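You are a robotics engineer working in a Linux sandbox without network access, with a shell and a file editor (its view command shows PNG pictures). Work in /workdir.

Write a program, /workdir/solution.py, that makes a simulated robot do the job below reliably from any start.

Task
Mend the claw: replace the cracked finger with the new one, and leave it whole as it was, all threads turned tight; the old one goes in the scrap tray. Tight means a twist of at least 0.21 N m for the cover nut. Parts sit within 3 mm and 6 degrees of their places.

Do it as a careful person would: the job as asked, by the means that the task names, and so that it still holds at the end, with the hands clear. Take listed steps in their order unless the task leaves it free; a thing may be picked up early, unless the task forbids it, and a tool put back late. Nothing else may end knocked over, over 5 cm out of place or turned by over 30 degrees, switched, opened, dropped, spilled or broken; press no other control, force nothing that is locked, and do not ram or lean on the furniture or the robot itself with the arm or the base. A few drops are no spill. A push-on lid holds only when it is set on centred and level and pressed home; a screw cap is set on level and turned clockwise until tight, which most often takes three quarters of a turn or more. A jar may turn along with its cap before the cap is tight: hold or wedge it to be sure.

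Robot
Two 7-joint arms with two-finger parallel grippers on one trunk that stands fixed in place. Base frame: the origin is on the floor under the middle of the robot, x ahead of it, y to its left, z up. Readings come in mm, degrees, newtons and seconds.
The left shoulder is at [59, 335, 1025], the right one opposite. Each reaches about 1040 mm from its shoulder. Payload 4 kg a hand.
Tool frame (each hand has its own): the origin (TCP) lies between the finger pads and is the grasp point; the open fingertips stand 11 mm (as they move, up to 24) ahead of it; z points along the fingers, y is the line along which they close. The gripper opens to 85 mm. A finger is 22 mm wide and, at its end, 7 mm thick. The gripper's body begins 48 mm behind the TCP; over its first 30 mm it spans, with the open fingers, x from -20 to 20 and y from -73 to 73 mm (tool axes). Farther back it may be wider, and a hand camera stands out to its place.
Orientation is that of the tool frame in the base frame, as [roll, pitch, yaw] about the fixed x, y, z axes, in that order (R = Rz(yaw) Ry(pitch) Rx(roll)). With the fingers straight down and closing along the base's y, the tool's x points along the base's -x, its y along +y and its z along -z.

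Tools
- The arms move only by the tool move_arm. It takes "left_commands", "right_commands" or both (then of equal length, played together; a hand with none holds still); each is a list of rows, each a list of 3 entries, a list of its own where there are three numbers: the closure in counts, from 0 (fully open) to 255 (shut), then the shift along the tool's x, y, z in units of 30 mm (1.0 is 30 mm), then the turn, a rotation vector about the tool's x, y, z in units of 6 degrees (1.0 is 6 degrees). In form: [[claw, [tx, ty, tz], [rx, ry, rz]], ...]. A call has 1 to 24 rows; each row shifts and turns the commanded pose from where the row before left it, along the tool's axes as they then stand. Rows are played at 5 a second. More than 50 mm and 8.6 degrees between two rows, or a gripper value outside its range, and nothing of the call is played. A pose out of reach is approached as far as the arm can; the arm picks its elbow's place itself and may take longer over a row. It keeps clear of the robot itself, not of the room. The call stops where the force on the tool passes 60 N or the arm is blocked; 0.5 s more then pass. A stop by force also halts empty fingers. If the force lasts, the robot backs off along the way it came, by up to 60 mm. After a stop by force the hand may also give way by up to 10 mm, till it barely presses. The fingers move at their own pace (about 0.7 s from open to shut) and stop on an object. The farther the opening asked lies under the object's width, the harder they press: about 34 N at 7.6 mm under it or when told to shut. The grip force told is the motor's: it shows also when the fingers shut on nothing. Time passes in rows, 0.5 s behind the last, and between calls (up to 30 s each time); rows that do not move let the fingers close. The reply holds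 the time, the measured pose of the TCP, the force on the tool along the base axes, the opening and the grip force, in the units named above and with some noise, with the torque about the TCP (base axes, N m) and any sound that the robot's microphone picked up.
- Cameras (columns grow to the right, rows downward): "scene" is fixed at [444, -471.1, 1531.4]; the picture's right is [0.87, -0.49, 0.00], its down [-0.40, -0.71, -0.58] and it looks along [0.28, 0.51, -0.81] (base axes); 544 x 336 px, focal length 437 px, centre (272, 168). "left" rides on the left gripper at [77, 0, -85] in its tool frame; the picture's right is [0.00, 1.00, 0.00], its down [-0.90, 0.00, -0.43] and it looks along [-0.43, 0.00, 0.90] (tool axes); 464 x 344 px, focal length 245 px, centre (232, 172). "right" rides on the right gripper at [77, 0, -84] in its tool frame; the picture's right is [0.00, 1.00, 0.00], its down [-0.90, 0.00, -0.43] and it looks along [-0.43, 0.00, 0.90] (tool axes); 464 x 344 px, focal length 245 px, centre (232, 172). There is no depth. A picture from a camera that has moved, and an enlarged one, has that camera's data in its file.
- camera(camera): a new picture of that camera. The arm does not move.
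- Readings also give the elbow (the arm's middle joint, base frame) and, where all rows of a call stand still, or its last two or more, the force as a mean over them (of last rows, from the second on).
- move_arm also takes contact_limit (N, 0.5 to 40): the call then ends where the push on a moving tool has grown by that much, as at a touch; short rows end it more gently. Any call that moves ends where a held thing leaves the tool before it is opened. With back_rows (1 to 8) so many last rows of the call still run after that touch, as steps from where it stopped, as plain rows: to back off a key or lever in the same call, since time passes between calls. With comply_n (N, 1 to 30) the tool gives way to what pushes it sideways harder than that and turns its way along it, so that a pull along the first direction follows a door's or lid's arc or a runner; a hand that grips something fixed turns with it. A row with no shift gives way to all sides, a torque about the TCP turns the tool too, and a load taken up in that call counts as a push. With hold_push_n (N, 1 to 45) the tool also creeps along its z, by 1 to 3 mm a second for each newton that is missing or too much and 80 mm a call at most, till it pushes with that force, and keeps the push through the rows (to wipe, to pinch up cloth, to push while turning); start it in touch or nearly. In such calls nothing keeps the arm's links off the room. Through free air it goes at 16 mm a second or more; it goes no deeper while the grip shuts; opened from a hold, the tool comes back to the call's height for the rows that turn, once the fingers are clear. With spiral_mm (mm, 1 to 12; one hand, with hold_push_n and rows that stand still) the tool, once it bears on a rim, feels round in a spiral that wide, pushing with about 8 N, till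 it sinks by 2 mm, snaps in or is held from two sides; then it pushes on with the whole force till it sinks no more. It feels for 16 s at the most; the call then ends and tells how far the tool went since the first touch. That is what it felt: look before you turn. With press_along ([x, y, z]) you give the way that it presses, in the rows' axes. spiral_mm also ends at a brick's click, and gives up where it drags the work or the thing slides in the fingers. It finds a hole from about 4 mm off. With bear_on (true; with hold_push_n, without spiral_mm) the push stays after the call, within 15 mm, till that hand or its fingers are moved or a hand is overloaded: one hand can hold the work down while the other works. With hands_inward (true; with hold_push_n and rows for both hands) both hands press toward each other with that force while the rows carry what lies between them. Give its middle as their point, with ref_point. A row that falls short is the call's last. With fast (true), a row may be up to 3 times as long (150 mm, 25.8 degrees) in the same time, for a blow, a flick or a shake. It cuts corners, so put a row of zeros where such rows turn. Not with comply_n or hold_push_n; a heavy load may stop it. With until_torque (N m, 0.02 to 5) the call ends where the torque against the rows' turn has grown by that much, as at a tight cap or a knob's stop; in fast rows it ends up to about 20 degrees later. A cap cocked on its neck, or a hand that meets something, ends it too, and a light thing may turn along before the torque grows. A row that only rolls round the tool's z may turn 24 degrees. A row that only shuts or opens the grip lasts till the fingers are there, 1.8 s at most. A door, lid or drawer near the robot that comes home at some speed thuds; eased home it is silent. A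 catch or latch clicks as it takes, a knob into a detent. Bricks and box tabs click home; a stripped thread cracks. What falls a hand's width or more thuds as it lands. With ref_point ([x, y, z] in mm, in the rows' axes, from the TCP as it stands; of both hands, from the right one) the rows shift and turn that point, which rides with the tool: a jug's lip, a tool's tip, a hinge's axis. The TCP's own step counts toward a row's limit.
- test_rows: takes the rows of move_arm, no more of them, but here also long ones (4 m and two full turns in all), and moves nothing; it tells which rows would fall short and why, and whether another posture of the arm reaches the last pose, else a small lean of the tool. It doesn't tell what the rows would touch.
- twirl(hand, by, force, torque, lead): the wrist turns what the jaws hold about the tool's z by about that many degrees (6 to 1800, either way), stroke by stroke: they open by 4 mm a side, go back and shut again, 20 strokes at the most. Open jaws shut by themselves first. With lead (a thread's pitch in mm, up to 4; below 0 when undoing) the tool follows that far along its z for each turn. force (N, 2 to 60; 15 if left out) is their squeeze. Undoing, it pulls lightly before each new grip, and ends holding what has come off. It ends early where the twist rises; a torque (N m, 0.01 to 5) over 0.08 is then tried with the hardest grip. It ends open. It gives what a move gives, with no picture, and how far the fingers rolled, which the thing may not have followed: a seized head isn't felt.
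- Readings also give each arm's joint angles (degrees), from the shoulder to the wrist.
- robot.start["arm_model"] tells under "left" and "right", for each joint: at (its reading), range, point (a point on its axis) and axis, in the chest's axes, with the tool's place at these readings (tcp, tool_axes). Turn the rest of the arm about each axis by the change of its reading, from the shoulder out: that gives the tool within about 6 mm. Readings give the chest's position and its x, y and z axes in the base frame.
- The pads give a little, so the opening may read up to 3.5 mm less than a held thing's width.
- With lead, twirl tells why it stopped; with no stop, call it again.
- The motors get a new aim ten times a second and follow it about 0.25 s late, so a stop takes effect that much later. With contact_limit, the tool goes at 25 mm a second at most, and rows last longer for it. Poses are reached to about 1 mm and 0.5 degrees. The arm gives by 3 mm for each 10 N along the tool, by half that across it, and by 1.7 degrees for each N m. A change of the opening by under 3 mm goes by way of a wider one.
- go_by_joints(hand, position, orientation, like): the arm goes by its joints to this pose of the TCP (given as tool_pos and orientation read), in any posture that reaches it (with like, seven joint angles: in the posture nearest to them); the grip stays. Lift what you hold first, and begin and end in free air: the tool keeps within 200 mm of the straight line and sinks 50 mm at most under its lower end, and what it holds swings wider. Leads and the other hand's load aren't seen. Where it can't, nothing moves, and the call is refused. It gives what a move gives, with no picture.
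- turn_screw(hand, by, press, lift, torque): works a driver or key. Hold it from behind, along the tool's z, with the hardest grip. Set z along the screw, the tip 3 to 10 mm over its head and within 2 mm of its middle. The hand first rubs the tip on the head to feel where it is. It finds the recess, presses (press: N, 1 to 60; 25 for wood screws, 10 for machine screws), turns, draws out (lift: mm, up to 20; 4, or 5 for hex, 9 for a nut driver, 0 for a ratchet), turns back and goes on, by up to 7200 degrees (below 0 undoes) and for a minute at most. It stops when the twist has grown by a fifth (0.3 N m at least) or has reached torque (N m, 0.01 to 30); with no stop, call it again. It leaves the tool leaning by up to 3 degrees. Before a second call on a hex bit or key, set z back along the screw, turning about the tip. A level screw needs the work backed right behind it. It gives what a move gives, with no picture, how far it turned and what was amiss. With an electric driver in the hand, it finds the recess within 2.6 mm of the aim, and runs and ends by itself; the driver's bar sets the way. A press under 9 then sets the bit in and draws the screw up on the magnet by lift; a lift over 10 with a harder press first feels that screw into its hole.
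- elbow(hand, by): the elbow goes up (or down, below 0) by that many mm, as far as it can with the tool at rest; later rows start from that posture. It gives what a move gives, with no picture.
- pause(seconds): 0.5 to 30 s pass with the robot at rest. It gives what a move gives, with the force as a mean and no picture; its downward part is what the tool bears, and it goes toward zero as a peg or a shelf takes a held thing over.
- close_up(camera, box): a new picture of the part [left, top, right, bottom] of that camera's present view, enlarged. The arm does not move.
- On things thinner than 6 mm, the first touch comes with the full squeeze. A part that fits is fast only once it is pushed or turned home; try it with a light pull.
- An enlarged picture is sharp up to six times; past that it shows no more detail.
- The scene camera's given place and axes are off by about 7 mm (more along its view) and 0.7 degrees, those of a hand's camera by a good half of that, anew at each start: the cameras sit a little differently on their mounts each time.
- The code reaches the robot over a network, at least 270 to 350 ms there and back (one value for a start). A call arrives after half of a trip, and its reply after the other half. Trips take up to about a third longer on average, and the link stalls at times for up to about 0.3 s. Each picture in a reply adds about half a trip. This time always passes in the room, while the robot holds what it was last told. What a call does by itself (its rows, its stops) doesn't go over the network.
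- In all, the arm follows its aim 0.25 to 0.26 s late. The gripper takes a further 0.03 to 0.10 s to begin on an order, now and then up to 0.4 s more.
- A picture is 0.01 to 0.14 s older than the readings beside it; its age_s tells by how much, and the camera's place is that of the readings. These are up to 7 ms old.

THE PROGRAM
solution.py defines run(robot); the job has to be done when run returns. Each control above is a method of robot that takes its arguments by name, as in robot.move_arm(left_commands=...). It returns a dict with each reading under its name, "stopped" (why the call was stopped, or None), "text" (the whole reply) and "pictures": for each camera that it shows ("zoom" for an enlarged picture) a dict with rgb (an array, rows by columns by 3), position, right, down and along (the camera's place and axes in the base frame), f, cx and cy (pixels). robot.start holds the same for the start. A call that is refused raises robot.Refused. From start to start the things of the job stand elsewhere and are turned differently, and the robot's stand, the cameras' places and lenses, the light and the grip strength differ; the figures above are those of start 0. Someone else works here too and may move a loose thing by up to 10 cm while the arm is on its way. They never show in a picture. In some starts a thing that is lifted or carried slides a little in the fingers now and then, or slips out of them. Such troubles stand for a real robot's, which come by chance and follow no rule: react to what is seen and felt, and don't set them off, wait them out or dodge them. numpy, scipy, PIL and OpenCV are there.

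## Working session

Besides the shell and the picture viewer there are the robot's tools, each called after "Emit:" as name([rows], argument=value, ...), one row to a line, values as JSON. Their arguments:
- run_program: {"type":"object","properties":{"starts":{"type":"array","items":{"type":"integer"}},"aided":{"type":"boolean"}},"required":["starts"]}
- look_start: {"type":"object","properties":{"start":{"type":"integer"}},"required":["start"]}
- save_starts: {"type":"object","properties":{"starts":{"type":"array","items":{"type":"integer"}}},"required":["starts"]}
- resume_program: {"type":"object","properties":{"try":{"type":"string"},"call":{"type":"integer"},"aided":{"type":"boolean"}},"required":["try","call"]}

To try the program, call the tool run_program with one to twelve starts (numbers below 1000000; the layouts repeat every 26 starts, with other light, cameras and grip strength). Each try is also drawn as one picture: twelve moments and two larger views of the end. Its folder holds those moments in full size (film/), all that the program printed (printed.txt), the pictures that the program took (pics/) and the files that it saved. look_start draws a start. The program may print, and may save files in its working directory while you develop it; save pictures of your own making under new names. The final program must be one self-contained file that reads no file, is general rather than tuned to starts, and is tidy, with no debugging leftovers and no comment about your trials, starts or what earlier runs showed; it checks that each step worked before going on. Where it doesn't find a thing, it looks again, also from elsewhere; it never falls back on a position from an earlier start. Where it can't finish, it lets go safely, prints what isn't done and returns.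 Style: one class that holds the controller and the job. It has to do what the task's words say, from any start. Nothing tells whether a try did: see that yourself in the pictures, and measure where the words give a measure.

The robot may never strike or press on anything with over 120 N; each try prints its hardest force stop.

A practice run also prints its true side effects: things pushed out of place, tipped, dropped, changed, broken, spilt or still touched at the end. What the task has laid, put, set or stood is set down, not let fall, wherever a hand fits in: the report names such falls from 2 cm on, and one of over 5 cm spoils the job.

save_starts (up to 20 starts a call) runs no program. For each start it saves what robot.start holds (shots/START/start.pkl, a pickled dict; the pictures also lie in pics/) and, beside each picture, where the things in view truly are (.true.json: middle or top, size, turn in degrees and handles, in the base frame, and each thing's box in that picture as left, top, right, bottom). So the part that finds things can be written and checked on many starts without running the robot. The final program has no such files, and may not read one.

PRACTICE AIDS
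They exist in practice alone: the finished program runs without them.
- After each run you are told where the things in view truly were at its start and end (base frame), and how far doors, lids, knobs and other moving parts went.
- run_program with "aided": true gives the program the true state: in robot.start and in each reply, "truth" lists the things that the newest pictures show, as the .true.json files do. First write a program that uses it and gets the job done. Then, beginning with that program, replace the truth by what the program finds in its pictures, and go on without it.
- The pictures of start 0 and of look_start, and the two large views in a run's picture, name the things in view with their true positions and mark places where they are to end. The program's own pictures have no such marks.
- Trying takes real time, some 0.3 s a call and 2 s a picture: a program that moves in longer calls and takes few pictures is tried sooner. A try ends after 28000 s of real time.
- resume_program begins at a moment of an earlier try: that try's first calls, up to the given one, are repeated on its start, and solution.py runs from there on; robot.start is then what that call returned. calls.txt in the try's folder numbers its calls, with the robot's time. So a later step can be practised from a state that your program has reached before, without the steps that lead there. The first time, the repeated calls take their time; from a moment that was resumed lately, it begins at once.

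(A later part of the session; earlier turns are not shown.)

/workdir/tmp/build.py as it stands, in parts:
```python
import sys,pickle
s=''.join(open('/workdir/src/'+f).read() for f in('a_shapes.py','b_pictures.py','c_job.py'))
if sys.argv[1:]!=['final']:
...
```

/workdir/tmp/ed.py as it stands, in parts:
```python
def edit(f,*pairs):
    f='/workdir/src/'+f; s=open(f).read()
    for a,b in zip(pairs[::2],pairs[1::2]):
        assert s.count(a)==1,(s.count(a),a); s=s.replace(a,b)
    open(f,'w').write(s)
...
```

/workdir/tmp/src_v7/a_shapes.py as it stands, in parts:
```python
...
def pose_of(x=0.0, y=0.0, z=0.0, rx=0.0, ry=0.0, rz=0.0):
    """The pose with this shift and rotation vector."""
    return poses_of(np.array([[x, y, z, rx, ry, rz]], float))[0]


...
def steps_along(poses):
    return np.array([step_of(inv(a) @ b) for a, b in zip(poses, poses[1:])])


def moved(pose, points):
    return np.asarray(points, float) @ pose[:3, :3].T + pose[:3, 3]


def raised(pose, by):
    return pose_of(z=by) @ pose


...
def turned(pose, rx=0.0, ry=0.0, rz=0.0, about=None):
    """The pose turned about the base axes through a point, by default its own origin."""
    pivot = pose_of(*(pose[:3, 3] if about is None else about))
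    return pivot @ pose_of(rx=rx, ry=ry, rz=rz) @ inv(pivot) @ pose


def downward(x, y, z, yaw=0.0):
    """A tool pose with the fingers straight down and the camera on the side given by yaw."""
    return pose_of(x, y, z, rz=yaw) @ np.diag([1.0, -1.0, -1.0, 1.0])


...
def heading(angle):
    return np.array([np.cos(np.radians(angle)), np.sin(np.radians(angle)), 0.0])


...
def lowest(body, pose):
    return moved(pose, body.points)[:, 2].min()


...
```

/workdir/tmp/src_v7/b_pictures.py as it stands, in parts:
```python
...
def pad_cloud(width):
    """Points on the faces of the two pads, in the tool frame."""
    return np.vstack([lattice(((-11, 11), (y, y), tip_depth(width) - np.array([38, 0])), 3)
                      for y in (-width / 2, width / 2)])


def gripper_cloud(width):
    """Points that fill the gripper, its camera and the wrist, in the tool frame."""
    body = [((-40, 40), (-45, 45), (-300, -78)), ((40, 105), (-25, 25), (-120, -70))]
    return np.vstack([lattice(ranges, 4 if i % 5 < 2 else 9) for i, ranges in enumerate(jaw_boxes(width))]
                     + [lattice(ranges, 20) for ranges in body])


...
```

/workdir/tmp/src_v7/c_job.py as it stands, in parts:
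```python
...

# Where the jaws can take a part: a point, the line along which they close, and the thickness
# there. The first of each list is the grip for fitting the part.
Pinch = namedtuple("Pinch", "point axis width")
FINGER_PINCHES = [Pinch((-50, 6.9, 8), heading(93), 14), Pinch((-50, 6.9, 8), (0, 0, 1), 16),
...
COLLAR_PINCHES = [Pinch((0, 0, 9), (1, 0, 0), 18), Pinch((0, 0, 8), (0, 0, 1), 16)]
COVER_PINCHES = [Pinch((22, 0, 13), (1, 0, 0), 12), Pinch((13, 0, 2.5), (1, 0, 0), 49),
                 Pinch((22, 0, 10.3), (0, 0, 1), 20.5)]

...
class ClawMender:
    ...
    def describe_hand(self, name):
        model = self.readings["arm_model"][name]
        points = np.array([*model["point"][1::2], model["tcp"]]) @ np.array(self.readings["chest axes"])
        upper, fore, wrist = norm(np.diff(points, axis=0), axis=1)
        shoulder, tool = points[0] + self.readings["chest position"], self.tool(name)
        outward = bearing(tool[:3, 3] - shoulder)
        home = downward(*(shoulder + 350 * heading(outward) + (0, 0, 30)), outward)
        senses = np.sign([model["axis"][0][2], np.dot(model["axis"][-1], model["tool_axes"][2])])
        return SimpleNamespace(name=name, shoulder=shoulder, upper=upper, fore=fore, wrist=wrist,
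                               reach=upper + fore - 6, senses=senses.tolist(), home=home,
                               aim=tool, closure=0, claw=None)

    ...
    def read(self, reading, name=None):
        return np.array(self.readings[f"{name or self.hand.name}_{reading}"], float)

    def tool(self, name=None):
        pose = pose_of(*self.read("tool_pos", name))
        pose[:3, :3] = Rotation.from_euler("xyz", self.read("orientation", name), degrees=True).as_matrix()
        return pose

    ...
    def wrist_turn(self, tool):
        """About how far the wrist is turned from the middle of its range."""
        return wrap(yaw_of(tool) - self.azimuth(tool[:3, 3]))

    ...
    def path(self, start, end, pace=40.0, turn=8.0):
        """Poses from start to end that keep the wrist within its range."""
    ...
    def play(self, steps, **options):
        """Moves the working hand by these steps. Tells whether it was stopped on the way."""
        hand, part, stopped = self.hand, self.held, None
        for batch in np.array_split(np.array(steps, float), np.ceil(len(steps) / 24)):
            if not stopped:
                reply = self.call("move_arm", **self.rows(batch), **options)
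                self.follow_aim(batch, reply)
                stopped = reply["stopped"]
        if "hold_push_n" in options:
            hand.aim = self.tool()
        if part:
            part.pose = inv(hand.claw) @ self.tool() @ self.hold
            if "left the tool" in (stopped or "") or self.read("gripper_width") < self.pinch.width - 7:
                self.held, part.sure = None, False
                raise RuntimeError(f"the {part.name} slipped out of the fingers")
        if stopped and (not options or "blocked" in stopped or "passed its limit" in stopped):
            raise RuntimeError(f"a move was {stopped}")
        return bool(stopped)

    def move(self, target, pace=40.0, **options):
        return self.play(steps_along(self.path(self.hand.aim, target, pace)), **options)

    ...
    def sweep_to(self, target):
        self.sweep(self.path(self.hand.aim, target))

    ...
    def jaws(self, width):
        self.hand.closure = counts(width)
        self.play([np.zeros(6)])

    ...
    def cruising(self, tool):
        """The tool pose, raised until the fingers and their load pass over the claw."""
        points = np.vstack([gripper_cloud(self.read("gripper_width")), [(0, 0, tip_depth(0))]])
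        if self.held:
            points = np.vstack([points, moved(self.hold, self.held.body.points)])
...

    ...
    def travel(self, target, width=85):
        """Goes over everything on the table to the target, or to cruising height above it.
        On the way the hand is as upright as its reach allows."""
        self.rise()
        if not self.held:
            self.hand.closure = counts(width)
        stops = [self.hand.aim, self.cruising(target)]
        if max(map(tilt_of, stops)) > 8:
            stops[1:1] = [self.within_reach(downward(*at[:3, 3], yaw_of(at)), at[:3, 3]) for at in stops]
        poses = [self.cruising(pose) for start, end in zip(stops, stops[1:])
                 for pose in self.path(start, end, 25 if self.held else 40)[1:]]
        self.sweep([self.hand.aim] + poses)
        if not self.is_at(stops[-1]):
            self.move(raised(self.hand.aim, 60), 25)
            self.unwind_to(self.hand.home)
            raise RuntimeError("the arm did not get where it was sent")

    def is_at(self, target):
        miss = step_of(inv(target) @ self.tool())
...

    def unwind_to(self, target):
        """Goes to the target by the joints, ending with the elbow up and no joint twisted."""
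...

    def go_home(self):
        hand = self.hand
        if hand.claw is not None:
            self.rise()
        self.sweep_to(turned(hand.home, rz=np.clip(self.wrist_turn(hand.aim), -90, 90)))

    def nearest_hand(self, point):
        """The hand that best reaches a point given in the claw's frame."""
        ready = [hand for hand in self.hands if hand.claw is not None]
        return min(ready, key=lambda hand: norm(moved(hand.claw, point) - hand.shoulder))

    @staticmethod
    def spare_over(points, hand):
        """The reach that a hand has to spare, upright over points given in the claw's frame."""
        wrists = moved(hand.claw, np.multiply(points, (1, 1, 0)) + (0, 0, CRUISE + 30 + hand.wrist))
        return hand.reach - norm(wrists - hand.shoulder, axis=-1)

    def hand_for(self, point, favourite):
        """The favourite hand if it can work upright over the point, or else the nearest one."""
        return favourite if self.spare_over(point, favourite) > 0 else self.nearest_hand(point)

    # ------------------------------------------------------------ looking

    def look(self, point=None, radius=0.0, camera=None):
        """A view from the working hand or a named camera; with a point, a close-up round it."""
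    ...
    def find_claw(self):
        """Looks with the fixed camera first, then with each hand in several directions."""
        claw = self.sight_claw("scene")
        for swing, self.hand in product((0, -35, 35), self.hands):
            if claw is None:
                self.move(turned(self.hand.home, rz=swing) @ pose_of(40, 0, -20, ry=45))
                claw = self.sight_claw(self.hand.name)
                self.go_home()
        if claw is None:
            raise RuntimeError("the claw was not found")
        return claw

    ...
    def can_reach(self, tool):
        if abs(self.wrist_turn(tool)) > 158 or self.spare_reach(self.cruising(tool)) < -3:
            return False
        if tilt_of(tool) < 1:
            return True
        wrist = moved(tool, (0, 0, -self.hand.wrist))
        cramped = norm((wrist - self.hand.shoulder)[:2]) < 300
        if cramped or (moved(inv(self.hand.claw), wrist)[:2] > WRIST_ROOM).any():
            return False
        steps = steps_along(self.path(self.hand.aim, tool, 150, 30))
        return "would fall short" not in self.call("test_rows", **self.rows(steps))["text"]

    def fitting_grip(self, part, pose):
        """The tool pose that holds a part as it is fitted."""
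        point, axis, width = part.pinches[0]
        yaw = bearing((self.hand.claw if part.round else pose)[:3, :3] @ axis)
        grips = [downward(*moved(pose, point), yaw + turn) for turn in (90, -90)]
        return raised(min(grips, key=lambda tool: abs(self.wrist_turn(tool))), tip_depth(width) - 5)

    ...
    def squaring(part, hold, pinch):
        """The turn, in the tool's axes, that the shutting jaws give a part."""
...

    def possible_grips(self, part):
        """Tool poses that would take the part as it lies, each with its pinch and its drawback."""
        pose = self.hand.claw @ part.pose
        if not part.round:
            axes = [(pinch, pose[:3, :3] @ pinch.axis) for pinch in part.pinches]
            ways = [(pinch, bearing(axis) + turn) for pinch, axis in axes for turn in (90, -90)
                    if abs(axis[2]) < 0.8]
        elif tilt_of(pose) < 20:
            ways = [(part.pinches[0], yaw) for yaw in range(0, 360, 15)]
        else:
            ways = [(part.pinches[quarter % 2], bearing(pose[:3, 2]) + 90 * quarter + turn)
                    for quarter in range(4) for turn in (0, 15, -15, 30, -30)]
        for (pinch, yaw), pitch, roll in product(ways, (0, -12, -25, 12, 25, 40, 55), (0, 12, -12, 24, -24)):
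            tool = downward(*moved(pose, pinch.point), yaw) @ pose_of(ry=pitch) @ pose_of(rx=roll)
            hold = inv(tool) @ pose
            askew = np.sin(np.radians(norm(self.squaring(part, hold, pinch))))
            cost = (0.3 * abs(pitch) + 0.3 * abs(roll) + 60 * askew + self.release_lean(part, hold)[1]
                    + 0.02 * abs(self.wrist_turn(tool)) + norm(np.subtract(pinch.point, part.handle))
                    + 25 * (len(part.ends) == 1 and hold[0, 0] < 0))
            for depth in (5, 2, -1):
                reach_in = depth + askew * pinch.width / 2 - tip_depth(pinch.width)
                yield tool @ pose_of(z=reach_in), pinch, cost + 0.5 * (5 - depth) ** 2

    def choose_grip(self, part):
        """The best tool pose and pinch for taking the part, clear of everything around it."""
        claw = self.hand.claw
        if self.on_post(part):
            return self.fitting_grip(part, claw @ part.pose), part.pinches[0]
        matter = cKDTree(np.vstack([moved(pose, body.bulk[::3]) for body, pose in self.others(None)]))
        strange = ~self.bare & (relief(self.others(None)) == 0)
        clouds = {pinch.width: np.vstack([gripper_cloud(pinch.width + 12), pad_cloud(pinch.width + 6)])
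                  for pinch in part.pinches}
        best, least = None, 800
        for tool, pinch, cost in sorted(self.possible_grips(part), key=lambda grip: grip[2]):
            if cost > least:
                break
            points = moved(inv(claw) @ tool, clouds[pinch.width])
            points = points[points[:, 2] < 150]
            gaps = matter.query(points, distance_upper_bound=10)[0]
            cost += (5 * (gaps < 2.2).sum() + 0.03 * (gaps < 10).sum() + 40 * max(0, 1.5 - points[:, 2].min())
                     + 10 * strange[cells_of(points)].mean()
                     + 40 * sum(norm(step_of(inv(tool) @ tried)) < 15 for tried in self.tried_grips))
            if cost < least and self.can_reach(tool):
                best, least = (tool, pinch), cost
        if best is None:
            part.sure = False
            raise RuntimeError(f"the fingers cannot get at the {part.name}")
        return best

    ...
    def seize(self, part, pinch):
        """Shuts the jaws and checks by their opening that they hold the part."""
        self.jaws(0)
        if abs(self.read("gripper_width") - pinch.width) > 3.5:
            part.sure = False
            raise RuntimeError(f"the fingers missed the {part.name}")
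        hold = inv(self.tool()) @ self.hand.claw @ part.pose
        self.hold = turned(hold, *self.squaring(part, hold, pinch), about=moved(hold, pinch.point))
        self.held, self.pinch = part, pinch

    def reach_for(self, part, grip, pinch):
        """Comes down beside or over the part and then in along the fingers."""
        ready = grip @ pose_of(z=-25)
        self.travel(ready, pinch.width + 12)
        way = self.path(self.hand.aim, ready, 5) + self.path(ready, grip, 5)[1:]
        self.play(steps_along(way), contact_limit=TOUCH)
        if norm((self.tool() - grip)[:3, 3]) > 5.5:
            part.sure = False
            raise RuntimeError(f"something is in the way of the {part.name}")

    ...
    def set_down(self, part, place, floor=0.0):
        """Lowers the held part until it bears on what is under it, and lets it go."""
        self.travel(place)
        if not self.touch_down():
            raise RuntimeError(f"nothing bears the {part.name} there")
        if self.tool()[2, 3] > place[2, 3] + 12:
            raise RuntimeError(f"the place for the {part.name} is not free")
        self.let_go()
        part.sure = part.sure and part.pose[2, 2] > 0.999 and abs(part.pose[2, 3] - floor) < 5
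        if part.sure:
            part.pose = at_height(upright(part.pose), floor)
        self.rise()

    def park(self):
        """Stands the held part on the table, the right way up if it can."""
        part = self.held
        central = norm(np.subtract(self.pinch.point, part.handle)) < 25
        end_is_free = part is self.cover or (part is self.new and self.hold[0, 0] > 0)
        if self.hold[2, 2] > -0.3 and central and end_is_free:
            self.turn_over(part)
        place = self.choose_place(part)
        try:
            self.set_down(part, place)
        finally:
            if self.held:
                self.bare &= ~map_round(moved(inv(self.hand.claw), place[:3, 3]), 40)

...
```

```bash
cd /workdir && ls runs/033_start107/pics/*.png | xargs -n1 basename | tr '\n' ' '; echo; grep -n "close_up\|camera" runs/033_start107/calls.txt | awk '{printf "%s@%s ", $1,$2}'; echo; cat tmp/mon.py;  ls runs/033_start114/pics/*.png | xargs -n1 basename | tr '\n' ' '; echo; grep "close_up\|camera" runs/033_start114/calls.txt | awk '{printf "%s@%s ", $1,$2}'
```

```text
000_left.png 000_right.png 000_scene.png 006_scene.png 007_zoom.png 014_left.png 015_zoom.png 019_left.png 020_zoom.png 027_zoom.png 030_zoom.png 032_zoom.png 036_right.png 037_zoom.png 040_right.png 041_zoom.png 048_zoom.png 051_zoom.png 053_zoom.png 056_right.png 058_zoom.png 061_zoom.png 063_right.png 069_zoom.png 072_zoom.png 175_right.png 178_zoom.png 180_zoom.png 182_zoom.png 187_zoom.png 195_zoom.png 200_zoom.png 212_zoom.png 216_zoom.png 227_zoom.png 231_zoom.png 236_zoom.png 252_right.png 254_zoom.png 256_zoom.png 259_zoom.png 262_zoom.png 266_zoom.png 271_zoom.png 277_zoom.png 279_zoom.png 284_zoom.png 289_zoom.png 300_zoom.png 303_zoom.png 305_zoom.png 307_zoom.png 311_zoom.png 321_zoom.png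 326_zoom.png 330_zoom.png 343_zoom.png 347_zoom.png 418_zoom.png 423_zoom.png 493_zoom.png 495_zoom.png 498_zoom.png 
5:5@6.7 6:6@7.2 12:12@18.3 13:13@18.8 15:15@24.8 16:16@25.3 22:22@34.5 24:24@38.3 26:26@42.2 29:29@49.1 30:30@49.7 32:32@55.6 33:33@56.2 39:39@65.2 41:41@69.0 43:43@72.8 45:45@76.2 47:47@80.5 49:49@84.5 51:51@89.4 55:55@100.8 57:57@104.8 141:141@362.5 143:143@367.9 145:145@371.9 147:147@382.8 151:151@390.9 159:159@407.9 163:163@413.7 174:174@437.1 178:178@443.6 188:188@465.5 192:192@472.7 196:196@480.2 211:211@515.6 213:213@522.1 215:215@526.0 217:217@537.1 220:220@555.7 224:224@563.9 228:228@572.0 234:234@582.6 236:236@585.6 241:241@595.8 245:245@604.0 256:256@629.0 258:258@631.4 260:260@633.0 262:262@636.0 266:266@644.2 276:276@661.7 280:280@671.2 284:284@680.1 296:296@700.5 300:300@708.3 368:368@863.1 372:372@871.5 439:439@1032.5 441:441@1034.1 444:444@1040.2 
import sys
from PIL import Image, ImageDraw
out=sys.argv[1]; cols=int(sys.argv[2]); sc=float(sys.argv[3]); fs=sys.argv[4:]
ims=[Image.open(f).convert('RGB') for f in fs]
ims=[i.resize((int(i.width*sc),int(i.height*sc)),Image.LANCZOS) for i in ims]
w=max(i.width for i in ims);h=max(i.height for i in ims)
W=Image.new('RGB',(w*cols,h*((len(ims)+cols-1)//cols)))
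for k,i in enumerate(ims):
    ImageDraw.Draw(i).text((2,2),'/'.join(fs[k].split('/')[-2:]),fill=(0,255,0))
    W.paste(i,(w*(k%cols),h*(k//cols)))
W.save(out)
000_left.png 000_right.png 000_scene.png 006_scene.png 007_zoom.png 012_left.png 013_zoom.png 016_left.png 017_zoom.png 023_zoom.png 026_zoom.png 028_zoom.png 031_left.png 033_zoom.png 036_zoom.png 038_left.png 042_zoom.png 044_zoom.png 155_zoom.png 159_zoom.png 169_zoom.png 173_zoom.png 182_zoom.png 186_zoom.png 191_zoom.png 197_zoom.png 199_zoom.png 202_zoom.png 206_zoom.png 231_zoom.png 233_zoom.png 237_zoom.png 248_zoom.png 250_zoom.png 252_zoom.png 254_zoom.png 258_zoom.png 268_zoom.png 270_zoom.png 274_zoom.png 288_zoom.png 292_zoom.png 365_zoom.png 369_zoom.png 437_zoom.png 439_zoom.png 441_zoom.png 
5@7.2 6@7.8 10@13.3 11@13.9 13@20.7 14@21.4 19@30.4 21@34.4 23@38.4 25@41.6 27@45.9 29@50.0 31@54.9 33@62.8 35@66.8 123@332.3 127@339.1 136@359.2 140@365.8 148@383.5 152@390.2 156@397.9 162@408.8 164@412.6 166@417.8 170@426.8 193@492.4 195@496.6 199@505.6 209@525.1 211@526.8 213@528.5 215@531.4 219@539.9 228@555.9 230@559.4 234@567.6 247@590.9 251@599.5 319@751.9 323@760.3 388@908.3 390@910.2 392@913.1 
```

```bash
cd /workdir && P=runs/033_start107/pics; python tmp/mon.py tmp/m.png 4 0.72 $P/{058,061,231,236}_zoom.png $P/252_right.png $P/{254,259,266,271,277,279,284}_zoom.png;  P=runs/033_start114/pics; python tmp/mon.py tmp/m1.png 4 0.72 $P/{199,202,206,231,233,237,248,250}_zoom.png; sed -n 186,236p runs/033_start107/calls.txt | awk '{printf "%s@%s:%s ", $1,$2,substr($4,1,4)}'; echo;  sed -n 164,210p runs/033_start114/calls.txt | awk '{printf "%s@%s:%s ", $1,$2,substr($4,1,4)}'
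```

```text
186@462.1:move 187@465.1:move 188@465.5:clos 189@467.5:move 190@471.0:move 191@472.4:move 192@472.7:clos 193@475.8:move 194@476.8:move 195@479.8:move 196@480.2:clos 197@481.7:move 198@485.7:move 199@487.2:move 200@489.3:move 201@493.5:move 202@495.1:move 203@498.1:move 204@502.3:move 205@503.8:move 206@506.3:move 207@510.6:move 208@512.4:move 209@513.8:move 210@515.3:move 211@515.6:came 212@521.7:move 213@522.1:clos 214@525.7:move 215@526.0:clos 216@536.7:move 217@537.1:clos 218@551.5:move 219@555.3:move 220@555.7:clos 221@557.8:move 222@562.1:move 223@563.5:move 224@563.9:clos 225@566.9:move 226@568.2:move 227@571.6:move 228@572.0:clos 229@573.4:move 230@578.1:move 231@579.4:move 232@581.0:move 233@582.2:move 234@582.6:clos 235@585.3:move 236@585.6:clos 
164@412.6:clos 165@417.4:move 166@417.8:clos 167@420.6:move 168@424.9:move 169@426.4:move 170@426.8:clos 171@429.9:move 172@431.2:move 173@435.7:move 174@436.8:move 175@438.8:move 176@456.3:move 177@457.8:move 178@465.4:move 179@466.8:move 180@468.0:move 181@469.4:move 182@470.6:move 183@472.0:move 184@473.2:move 185@474.6:move 186@476.1:move 187@480.3:move 188@485.3:move 189@486.6:move 190@488.2:move 191@490.5:move 192@492.0:move 193@492.4:clos 194@496.3:move 195@496.6:clos 196@499.5:move 197@503.8:move 198@505.2:move 199@505.6:clos 200@508.7:move 201@510.1:move 202@513.1:move 203@514.6:move 204@515.8:move 205@520.3:move 206@521.5:move 207@523.0:move 208@524.7:move 209@525.1:clos 210@526.5:move 
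```

View /workdir/tmp/m.png

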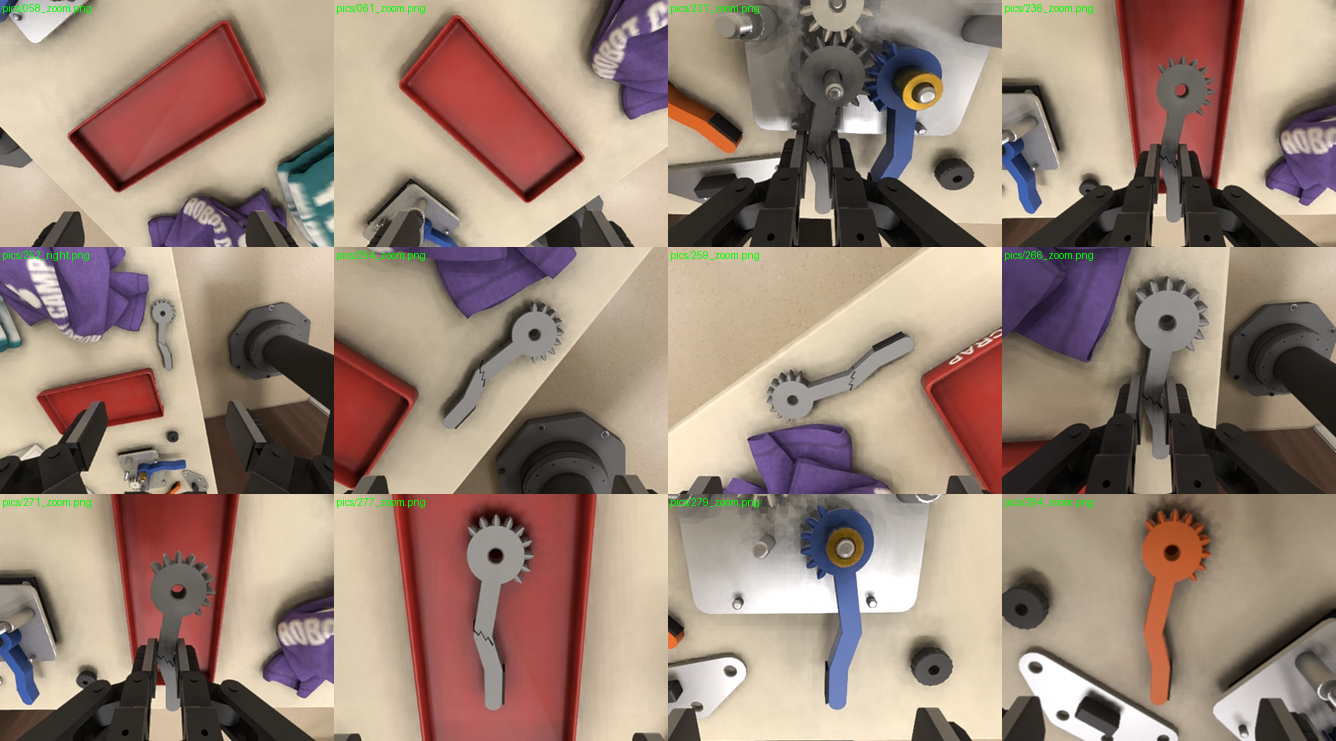

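View /workdir/tmp/m1.png

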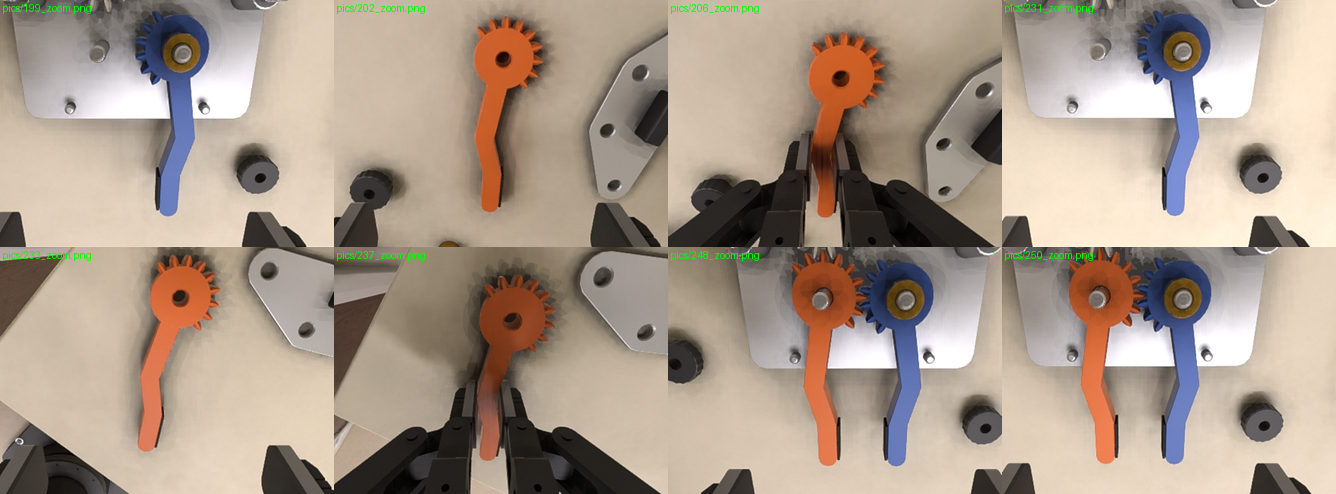

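```bash
cd /workdir && cat tmp/ed.py; grep -n -A8 "^COVER\b\|^COVER =" src/a_shapes.py | head -40; grep -n -B1 -A14 "^def gripper_cloud\|^def pad_cloud\|^def tip_depth" src/a_shapes.py | head -70
```

```text
def edit(f,*pairs):
    f='/workdir/src/'+f; s=open(f).read()
    for a,b in zip(pairs[::2],pairs[1::2]):
        assert s.count(a)==1,(s.count(a),a); s=s.replace(a,b)
    open(f,'w').write(s)
def redo(f,name,text):
    "replace the def of this name (up to the next def/comment at the same depth)"
    import re
    f='/workdir/src/'+f; s=open(f).read()
    m=re.search(r'^( *)def %s\(.*?\n(?=\n+ {0,%d}(def |# --|@|class |[A-Z_]+[ ,]))'%(name,4 if '\n    def %s('%name in s else 0),s+'\n\ndef ',re.S|re.M); assert m,name
    s=s[:m.start()]+text.lstrip('\n')+s[m.end():] if text else s[:m.start()]+s[m.end():].lstrip('\n')
    open(f,'w').write(s)
243:COVER = solid(*cover_layers(0))
244-NEW_FINGER = finger_body("orange", np.arange(-135, 46, 22.5), ARM)
245-OLD_FINGER = finger_body("grey", np.arange(-135, 46, 22.5), ARM)
246-BLUE_FINGER = finger_body("blue", np.arange(33.75, 147, 22.5), ARM * MIRROR)
247-TRAY = solid(layer(0, 25, [box(-120, 120, -55, 55, 8)], [box(-116, 116, -51, 51, 5)], "red"), spacing=5)
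248-PLATE = layer(PLATE_Z - 5, PLATE_Z, [box(-43, 57, -69, 69, 9.5)])
249-FRAME = solid(
250-    PLATE,
251-    layer(0, 4, [box(-30, 62, -62, 62, 8)]),
```

```bash
cd /workdir && grep -n -A12 "^def cover_layers" src/a_shapes.py; grep -n -A13 "^def gripper_cloud\|^def pad_cloud\|^def tip_depth" src/*.py | cut -d- -f3- | head -60
```

```text
235:def cover_layers(z):
236-    outline = hull(*[disc(12, *at) for at in AXLES + STUDS])
237-    return (layer(z, z + 5, [outline], [disc(4.8, *at) for at in AXLES + STUDS]),
238-            layer(z + 5, z + 20.5, [box(16.2, 27.8, -15.5, 15.5, 2)], colour="black"))
239-
240-
241-NUT = solid(*nut_layers(0, 0, 0), spacing=1.5)
242-COLLAR = solid(layer(0, 16, [disc(9)], [disc(5.0)], "brass"), spacing=1.2)
243-COVER = solid(*cover_layers(0))
244-NEW_FINGER = finger_body("orange", np.arange(-135, 46, 22.5), ARM)
245-OLD_FINGER = finger_body("grey", np.arange(-135, 46, 22.5), ARM)
246-BLUE_FINGER = finger_body("blue", np.arange(33.75, 147, 22.5), ARM * MIRROR)
247-TRAY = solid(layer(0, 25, [box(-120, 120, -55, 55, 8)], [box(-116, 116, -51, 51, 5)], "red"), spacing=5)
src/b_pictures.py:3:def tip_depth(width):
    """How far the fingertips stand ahead of the TCP at this opening."""
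    return float(np.interp(width, [0, 18, 28, 35, 45, 65, 85],
                           [24.3, 24.5, 23.9, 23.2, 21.6, 18.0, 11.3]))


def counts(width):
    return int(np.clip(round((85.3 - width) / 0.335), 0, 255))


def jaw_boxes(width):
    """The gripper's fingers as boxes (x, y and z ranges) in the tool frame."""
    y, tip = width / 2, tip_depth(width)
    half = [((-11, 11), (y, y + 7), (tip - 38, tip)),

src/b_pictures.py:24:def pad_cloud(width):
    """Points on the faces of the two pads, in the tool frame."""
    return np.vstack([lattice(((-11, 11), (y, y), tip_depth(width) - np.array([38, 0])), 3)
                      for y in (-width / 2, width / 2)])


src/b_pictures.py:30:def gripper_cloud(width):
    """Points that fill the gripper, its camera and the wrist, in the tool frame."""
    body = [((-40, 40), (-45, 45), (-300, -78)), ((40, 105), (-25, 25), (-120, -70))]
    return np.vstack([lattice(ranges, 4 if i % 5 < 2 else 9) for i, ranges in enumerate(jaw_boxes(width))]
                     + [lattice(ranges, 20) for ranges in body])


# ---------------------------------------------------------------- pictures

def ramp(values, start, end):
    return np.clip((values - start) / (end - start), 0, 1)


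def colour_map(view, colour):
```

```bash
cd /workdir && python - <<'E'
import sys; sys.path.insert(0,'tmp')
from ed import *
edit('c_job.py',
"home = downward(*(shoulder + 350 * heading(outward) + (0, 0, 30)), outward)",
"home = downward(*(shoulder + 260 * heading(outward) + (0, 0, 30)), outward)",
"pose_of(40, 0, -20, ry=45)","pose_of(130, 0, -20, ry=45)",
"""        self.sweep_to(turned(hand.home, rz=np.clip(self.wrist_turn(hand.aim), -90, 90)))
""","""        rest = turned(hand.home, rz=np.clip(self.wrist_turn(hand.aim), -90, 90))
        self.sweep_to(rest)
        if not self.is_at(rest):
            self.untangle()
""",
"""            self.move(raised(self.hand.aim, 60), 25)
            self.unwind_to(self.hand.home)
            raise RuntimeError("the arm did not get where it was sent")
""","""            self.untangle()
            raise RuntimeError("the arm did not get where it was sent")

    def untangle(self):
        \"\"\"Takes an arm that has fallen short home by its joints.\"\"\"
        self.move(raised(self.hand.aim, 60), 25)
        self.unwind_to(self.hand.home)
""",
"    def go_home(self):\n","    def go_home(self):\n        \"\"\"Rests the hand near its shoulder, out of the other arm's way.\"\"\"\n",
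"steps = steps_along(self.path(self.hand.aim, tool, 150, 30))",
"steps = steps_along(self.path(self.hand.aim, self.cruising(tool), 150, 30) + [tool])",
'''        """Lowers the held part until it bears on what is under it, and lets it go."""
''','''        """Lowers the held part until it bears on what is under it, and lets it go.
        An early touch means an obstacle, or else that the part has slid down in the jaws."""
''',
"""        if self.tool()[2, 3] > place[2, 3] + 12:
""","""        early = self.tool()[2, 3] - place[2, 3]
        if early > 12:
            self.hold = pose_of(z=min(early / 2, 10)) @ self.hold
""",
"""COVER_PINCHES = [Pinch((22, 0, 13), (1, 0, 0), 12), Pinch((13, 0, 2.5), (1, 0, 0), 49),
                 Pinch((22, 0, 10.3), (0, 0, 1), 20.5)]""",
"""COVER_PINCHES = [Pinch((22, 0, 13), (1, 0, 0), 12), Pinch((22, 0, 10.3), (0, 0, 1), 20.5),
                 Pinch((25, 53, 2.5), heading(-18), 33), Pinch((25, -53, 2.5), heading(18), 33)]""",
"""        central = norm(np.subtract(self.pinch.point, part.handle)) < 25
        end_is_free = part is self.cover or (part is self.new and self.hold[0, 0] > 0)
        if self.hold[2, 2] > -0.3 and central and end_is_free:
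""","""        if self.hold[2, 2] > -0.3 and part is not self.old and self.offers_end(part, self.hold, self.pinch):
""",
"+ 25 * (len(part.ends) == 1 and hold[0, 0] < 0))","+ 25 * (not self.offers_end(part, hold, pinch)))",
"    def possible_grips(self, part):",'''    @staticmethod
    def offers_end(part, hold, pinch):
        """Whether an end of the held part stands out behind the jaws, for the other hand to take."""
        return any(hold[0, :3] @ np.subtract(end, pinch.point) < -15 for end in part.ends)

    def possible_grips(self, part):''')
E
python tmp/build.py err=6 "resume=('030_start5',99)" "fixnow='cover'" tries=4
```

```text
resume at call 203
```

Emit:
resume_program(try="030_start5", call=203, aided=true)

```text
start 5: the program ran to its end; ended at 1125 s after 100 calls; force stops 0; side effects: gr cover is still touched; picture: runs/038_start5/film.png
truly, at the start (base frame, mm): blue finger middle [551.0, 329.0, 772.0], turned -45.0 degrees; new finger middle [351.0, 629.0, 748.0], turned 28.0 degrees; claw cover middle [579.0, 381.0, 807.0], turned -45.0 degrees; cover nut middle [549.0, 430.0, 809.0], turned -45.0 degrees; cover nut middle [628.0, 351.0, 809.0], turned -45.0 degrees; cracked finger middle [528.0, 355.0, 772.0], turned -45.0 degrees; scrap top [748.0, 239.0, 744.0], turned -45.0 degrees; leaflet middle [689.0, 625.0, 873.0], turned -44.0 degrees
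truly, at the end (base frame, mm): pinion middle [580.0, 411.0, 772.0], turned -30.0 degrees; blue finger middle [551.0, 329.0, 772.0], turned -45.0 degrees; new finger middle [351.0, 629.0, 748.0], turned 28.0 degrees; brass collar middle [556.0, 386.0, 788.0], turned -45.0 degrees; brass collar middle [584.0, 358.0, 788.0], turned -45.0 degrees; claw cover middle [615.0, 532.0, 773.0], turned -53.0 degrees; cover nut middle [451.0, 420.0, 748.0], turned -18.0 degrees; cover nut middle [585.0, 244.0, 748.0], turned -48.0 degrees; cracked finger middle [528.0, 355.0, 772.0], turned -45.0 degrees; scrap top [748.0, 239.0, 744.0], turned -45.0 degrees; leaflet middle [692.0, 628.0, 873.0], turned -44.0 degrees; scrap tray middle [748.0, 239.0, 752.0], turned -45.0 degrees
```

```bash
cd /workdir; R=$(ls -d runs/038*); grep -v "look v\|search" $R/log.txt | cut -c1-170 | head -50
```

```text
   examine l cover t624 -> 1.0 (144.2 96.0 9.9 y-144.8 t151.1) w 84.5 TRUE off [0.  0.9 0.8] y 36 t 150
   swing_of l blue finger t653 -> -0.5 (0.0 -20.0 24.0 y-0.5 t0.0) w 84.5 TRUE off [-0.6  0.5  0.1] y 0 t 0
   choose_grip l cover t653 -> (156.0 39.5 31.1 y-75.2 t180.0) cpu 0.5 3
Setback: something is in the way of the cover.
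   examine l cover t702 -> 1.0 (144.1 96.1 10.0 y-144.7 t151.1) w 85.0 TRUE off [0.1 0.9 0.8] y 36 t 150
   swing_of l blue finger t734 -> 0.0 (0.0 -20.0 24.0 y0.0 t0.0) w 85.0 TRUE off [-0.9  0.8  0.1] y 0 t 0
   choose_grip l cover t734 -> (93.8 129.9 32.8 y-34.4 t163.1) cpu 0.8 2
   seize w 5.1 of 33 F [-0.5 -0.1  0. ]
Setback: the fingers missed the cover.
   examine l cover t773 -> 0.0 (144.1 96.1 10.0 y-144.7 t151.1) w 84.6 TRUE off [ 24.1 -12.1   0.8] y 5 t 150
   examine l cover t815 -> 0.0 (144.1 96.1 10.0 y-144.7 t151.1) w 84.6 TRUE off [ 24.1 -12.1   0.8] y 5 t 150
   examine l cover t886 -> 1.0 (155.0 61.4 10.3 y-174.6 t149.8) w 84.6 TRUE off [-0.4  1.2  0.1] y 5 t 150
   swing_of l blue finger t919 -> 0.0 (0.0 -20.0 24.0 y0.0 t0.0) w 84.6 TRUE off [-0.9  0.8  0.1] y 0 t 0
   choose_grip l cover t919 -> (137.4 6.5 31.5 y-105.2 t180.0) cpu 0.5 3
   seize w 4.7 of 33 F [1.2 0.5 0.9]
Setback: the fingers missed the cover.
   examine l cover t950 -> 0.0 (155.0 61.4 10.3 y-174.6 t149.8) w 84.8 TRUE off [-9.4 13.2  0.1] y 12 t 150
   examine l cover t988 -> 0.0 (155.0 61.4 10.3 y-174.6 t149.8) w 84.8 TRUE off [-9.4 13.2  0.1] y 12 t 150
   examine l cover t1024 -> 0.0 (155.0 61.4 10.3 y-174.6 t149.8) w 84.8 TRUE off [-9.4 13.2  0.1] y 12 t 150
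   examine l cover t1085 -> 1.0 (156.6 78.6 10.1 y-168.0 t150.6) w 84.8 TRUE off [0.  1.  0.5] y 12 t 150
   choose_grip l cover t1085 -> (145.3 22.0 31.1 y-98.4 t180.0) cpu 0.5 3
   seize w 4.8 of 33 F [ 0.3  0.  -0.3]
Setback: the fingers missed the cover.
Not done: find the claw, the tray and the new finger; take the first nut off; take the second nut off; take the cover off; take the collar off; put the cracked finger in 
```

```bash
cd /workdir && python - <<'E'
import sys; sys.path.insert(0,'tmp')
from ed import *
edit('c_job.py',
"""# Where the jaws can take a part: a point, the line along which they close, and the thickness
# there. The first of each list is the grip for fitting the part.
Pinch = namedtuple("Pinch", "point axis width")""",
"""# Where the jaws can take a part: a point, the line along which they close, the thickness there
# and how much wider they open for it. The first of each list is the grip for fitting the part.
Pinch = namedtuple("Pinch", "point axis width slack", defaults=[12])""",
"Pinch((25, 53, 2.5), heading(-18), 33), Pinch((25, -53, 2.5), heading(18), 33)]",
"Pinch((22, 52, 2.5), (0, 0, 1), 5, 44), Pinch((22, -52, 2.5), (0, 0, 1), 5, 44)]",
"if abs(axis[2]) < 0.8]","if abs(axis[2]) < 0.9]",
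"""        clouds = {pinch.width: np.vstack([gripper_cloud(pinch.width + 12), pad_cloud(pinch.width + 6)])
                  for pinch in part.pinches}""",
"""        clouds = {opening: np.vstack([gripper_cloud(opening), pad_cloud(opening - 6)])
                  for opening in (pinch.width + pinch.slack for pinch in part.pinches)}""",
"clouds[pinch.width])","clouds[pinch.width + pinch.slack])",
"self.travel(ready, pinch.width + 12)","self.travel(ready, pinch.width + pinch.slack)",
"""self.read("gripper_width") < self.pinch.width - 7:""","""self.read("gripper_width") < 0.55 * self.pinch.width:""",
"""        self.hold = turned(hold, *self.squaring(part, hold, pinch), about=moved(hold, pinch.point))
""","""        pose = self.tool() @ turned(hold, *self.squaring(part, hold, pinch), about=moved(hold, pinch.point))
        sunk = self.hand.claw[2, 3] - lowest(part.body, pose)
        self.hold = inv(self.tool()) @ raised(pose, max(sunk - 2, 0))
""")
E
grep -n "^def lowest" -A3 src/*.py; python tmp/build.py err=6 "resume=('030_start5',99)" "fixnow='cover'" tries=4
```

```text
src/a_shapes.py:198:def lowest(body, pose):
src/a_shapes.py-199-    return moved(pose, body.points)[:, 2].min()
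src/a_shapes.py-200-
src/a_shapes.py-201-
resume at call 203
```

Emit:
resume_program(try="030_start5", call=203, aided=true)

```text
start 5: the program ran to its end; ended at 862 s after 71 calls; force stops 0; side effects: gr cover on the floor; picture: runs/039_start5/film.png
truly, at the start (base frame, mm): blue finger middle [551.0, 329.0, 772.0], turned -45.0 degrees; new finger middle [351.0, 629.0, 748.0], turned 28.0 degrees; claw cover middle [579.0, 381.0, 807.0], turned -45.0 degrees; cover nut middle [549.0, 430.0, 809.0], turned -45.0 degrees; cover nut middle [628.0, 351.0, 809.0], turned -45.0 degrees; cracked finger middle [528.0, 355.0, 772.0], turned -45.0 degrees; scrap top [748.0, 239.0, 744.0], turned -45.0 degrees; leaflet middle [689.0, 625.0, 873.0], turned -44.0 degrees
truly, at the end (base frame, mm): pinion middle [580.0, 411.0, 772.0], turned -30.0 degrees; blue finger middle [551.0, 329.0, 772.0], turned -45.0 degrees; new finger middle [351.0, 629.0, 748.0], turned 28.0 degrees; brass collar middle [556.0, 386.0, 788.0], turned -45.0 degrees; brass collar middle [584.0, 358.0, 788.0], turned -45.0 degrees; claw cover middle [406.0, 553.0, 10.0], turned 76.0 degrees; cover nut middle [451.0, 420.0, 748.0], turned -18.0 degrees; cover nut middle [585.0, 244.0, 748.0], turned -48.0 degrees; cracked finger middle [528.0, 355.0, 772.0], turned -45.0 degrees; scrap top [748.0, 239.0, 744.0], turned -45.0 degrees; scrap tray middle [748.0, 239.0, 752.0], turned -45.0 degrees; purple t-shirt middle [895.0, 41.0, 764.0], its own corners (two of the hem, then the upper outer ends) [[854.0, -14.0, 741.0], [870.0, 5.0, 742.0], [950.0, 32.0, 741.0], [765.0, 65.0, 741.0]], the middle of its top edge [892.0, 109.0, 742.0], 20% lying open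; leaflet middle [691.0, 626.0, 873.0], turned -44.0 degrees
```

```bash
cd /workdir; R=$(ls -d runs/039*); grep -v "look v\|search" $R/log.txt | cut -c1-170 | head -50
```

```text
   examine l cover t624 -> 1.0 (144.1 96.2 9.9 y-144.6 t150.9) w 84.5 TRUE off [0.1 0.9 0.9] y 36 t 150
   swing_of l blue finger t654 -> -0.5 (0.0 -20.0 24.0 y-0.5 t0.0) w 84.5 TRUE off [-0.6  0.5  0.1] y 0 t 0
   choose_grip l cover t654 -> (151.8 37.7 34.9 y-54.1 t156.0) cpu 0.8 3
Setback: something is in the way of the cover.
   examine l cover t708 -> 1.0 (144.1 96.1 10.1 y-144.9 t151.1) w 84.9 TRUE off [0.1 1.  0.7] y 36 t 150
   swing_of l blue finger t738 -> -0.5 (0.0 -20.0 24.0 y-0.5 t0.0) w 84.9 TRUE off [-0.6  0.5  0.1] y 0 t 0
   choose_grip l cover t738 -> (94.3 124.5 35.1 y126.5 t168.0) cpu 0.9 2
   seize w 4.6 of 5 F [-0.4  1.2  2.6]
   pick l cover t754 -> 0.0 (133.4 88.8 55.3 y-148.6 t101.9) w 4.6 TRUE off [-2.2 -4.9  9.2] y 30 t 102
      JOINTS [ 42.  57.   0. 133.   2. -95.   0.] [ 44.  57.   0. 132.   0. -95.   0.]
      JOINTS [ 1.  6.  3. 98. -0. 76.  2.] [-0.  6.  0. 98.  0. 75.  0.]
Setback: the other hand missed the cover.
      JOINTS [ 42.  57.  -1. 132.   2. -94.   1.] [ 44.  57.   0. 132.   0. -95.   0.]
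      JOINTS [ 1.  6.  2. 98. -0. 76.  1.] [-0.  6.  0. 98.  0. 75.  0.]
Setback: the other hand missed the cover.
      JOINTS [ 42.  57.  -1. 132.   1. -94.   1.] [ 44.  57.   0. 132.   0. -95.   0.]
      ! heard: thud
      JOINTS [ 2.  6.  4. 98. -0. 75.  2.] [-0.  6.  0. 98.  0. 75.  0.]
Setback: too many values to unpack (expected 3).
Not done: find the claw, the tray and the new finger; take the first nut off; take the second nut off; take the cover off; take the collar off; put the cracked finger in 
```

```bash
cd /workdir && python - <<'E'
import sys; sys.path.insert(0,'tmp')
from ed import *
edit('c_job.py',"point, axis, width = part.pinches[0]","point, axis, width, _ = part.pinches[0]")
E
python tmp/build.py err=6 "resume=('030_start5',99)" "fixnow='cover'" tries=3 verbose=1
```

```text
resume at call 203
```

Emit:
resume_program(try="030_start5", call=203, aided=true)

```text
start 5: the program ran to its end; ended at 839 s after 67 calls; force stops 0; side effects: none; picture: runs/040_start5/film.png
truly, at the start (base frame, mm): blue finger middle [551.0, 329.0, 772.0], turned -45.0 degrees; new finger middle [351.0, 629.0, 748.0], turned 28.0 degrees; claw cover middle [579.0, 381.0, 807.0], turned -45.0 degrees; cover nut middle [549.0, 430.0, 809.0], turned -45.0 degrees; cover nut middle [628.0, 351.0, 809.0], turned -45.0 degrees; cracked finger middle [528.0, 355.0, 772.0], turned -45.0 degrees; scrap top [748.0, 239.0, 744.0], turned -45.0 degrees; leaflet middle [689.0, 625.0, 873.0], turned -44.0 degrees
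truly, at the end (base frame, mm): pinion middle [580.0, 411.0, 772.0], turned -30.0 degrees; blue finger middle [551.0, 329.0, 772.0], turned -45.0 degrees; new finger middle [351.0, 629.0, 748.0], turned 28.0 degrees; brass collar middle [556.0, 386.0, 788.0], turned -45.0 degrees; claw cover middle [576.0, 183.0, 750.0], turned -108.0 degrees; cover nut middle [451.0, 420.0, 748.0], turned -18.0 degrees; cover nut middle [583.0, 266.0, 748.0], turned -47.0 degrees; cracked finger middle [528.0, 355.0, 772.0], turned -45.0 degrees; scrap top [750.0, 238.0, 744.0], turned -44.0 degrees; scrap tray middle [750.0, 238.0, 752.0], turned -44.0 degrees; purple t-shirt middle [895.0, 41.0, 764.0], its own corners (two of the hem, then the upper outer ends) [[854.0, -14.0, 741.0], [870.0, 5.0, 742.0], [950.0, 32.0, 741.0], [765.0, 65.0, 741.0]], the middle of its top edge [892.0, 109.0, 742.0], 20% lying open
```

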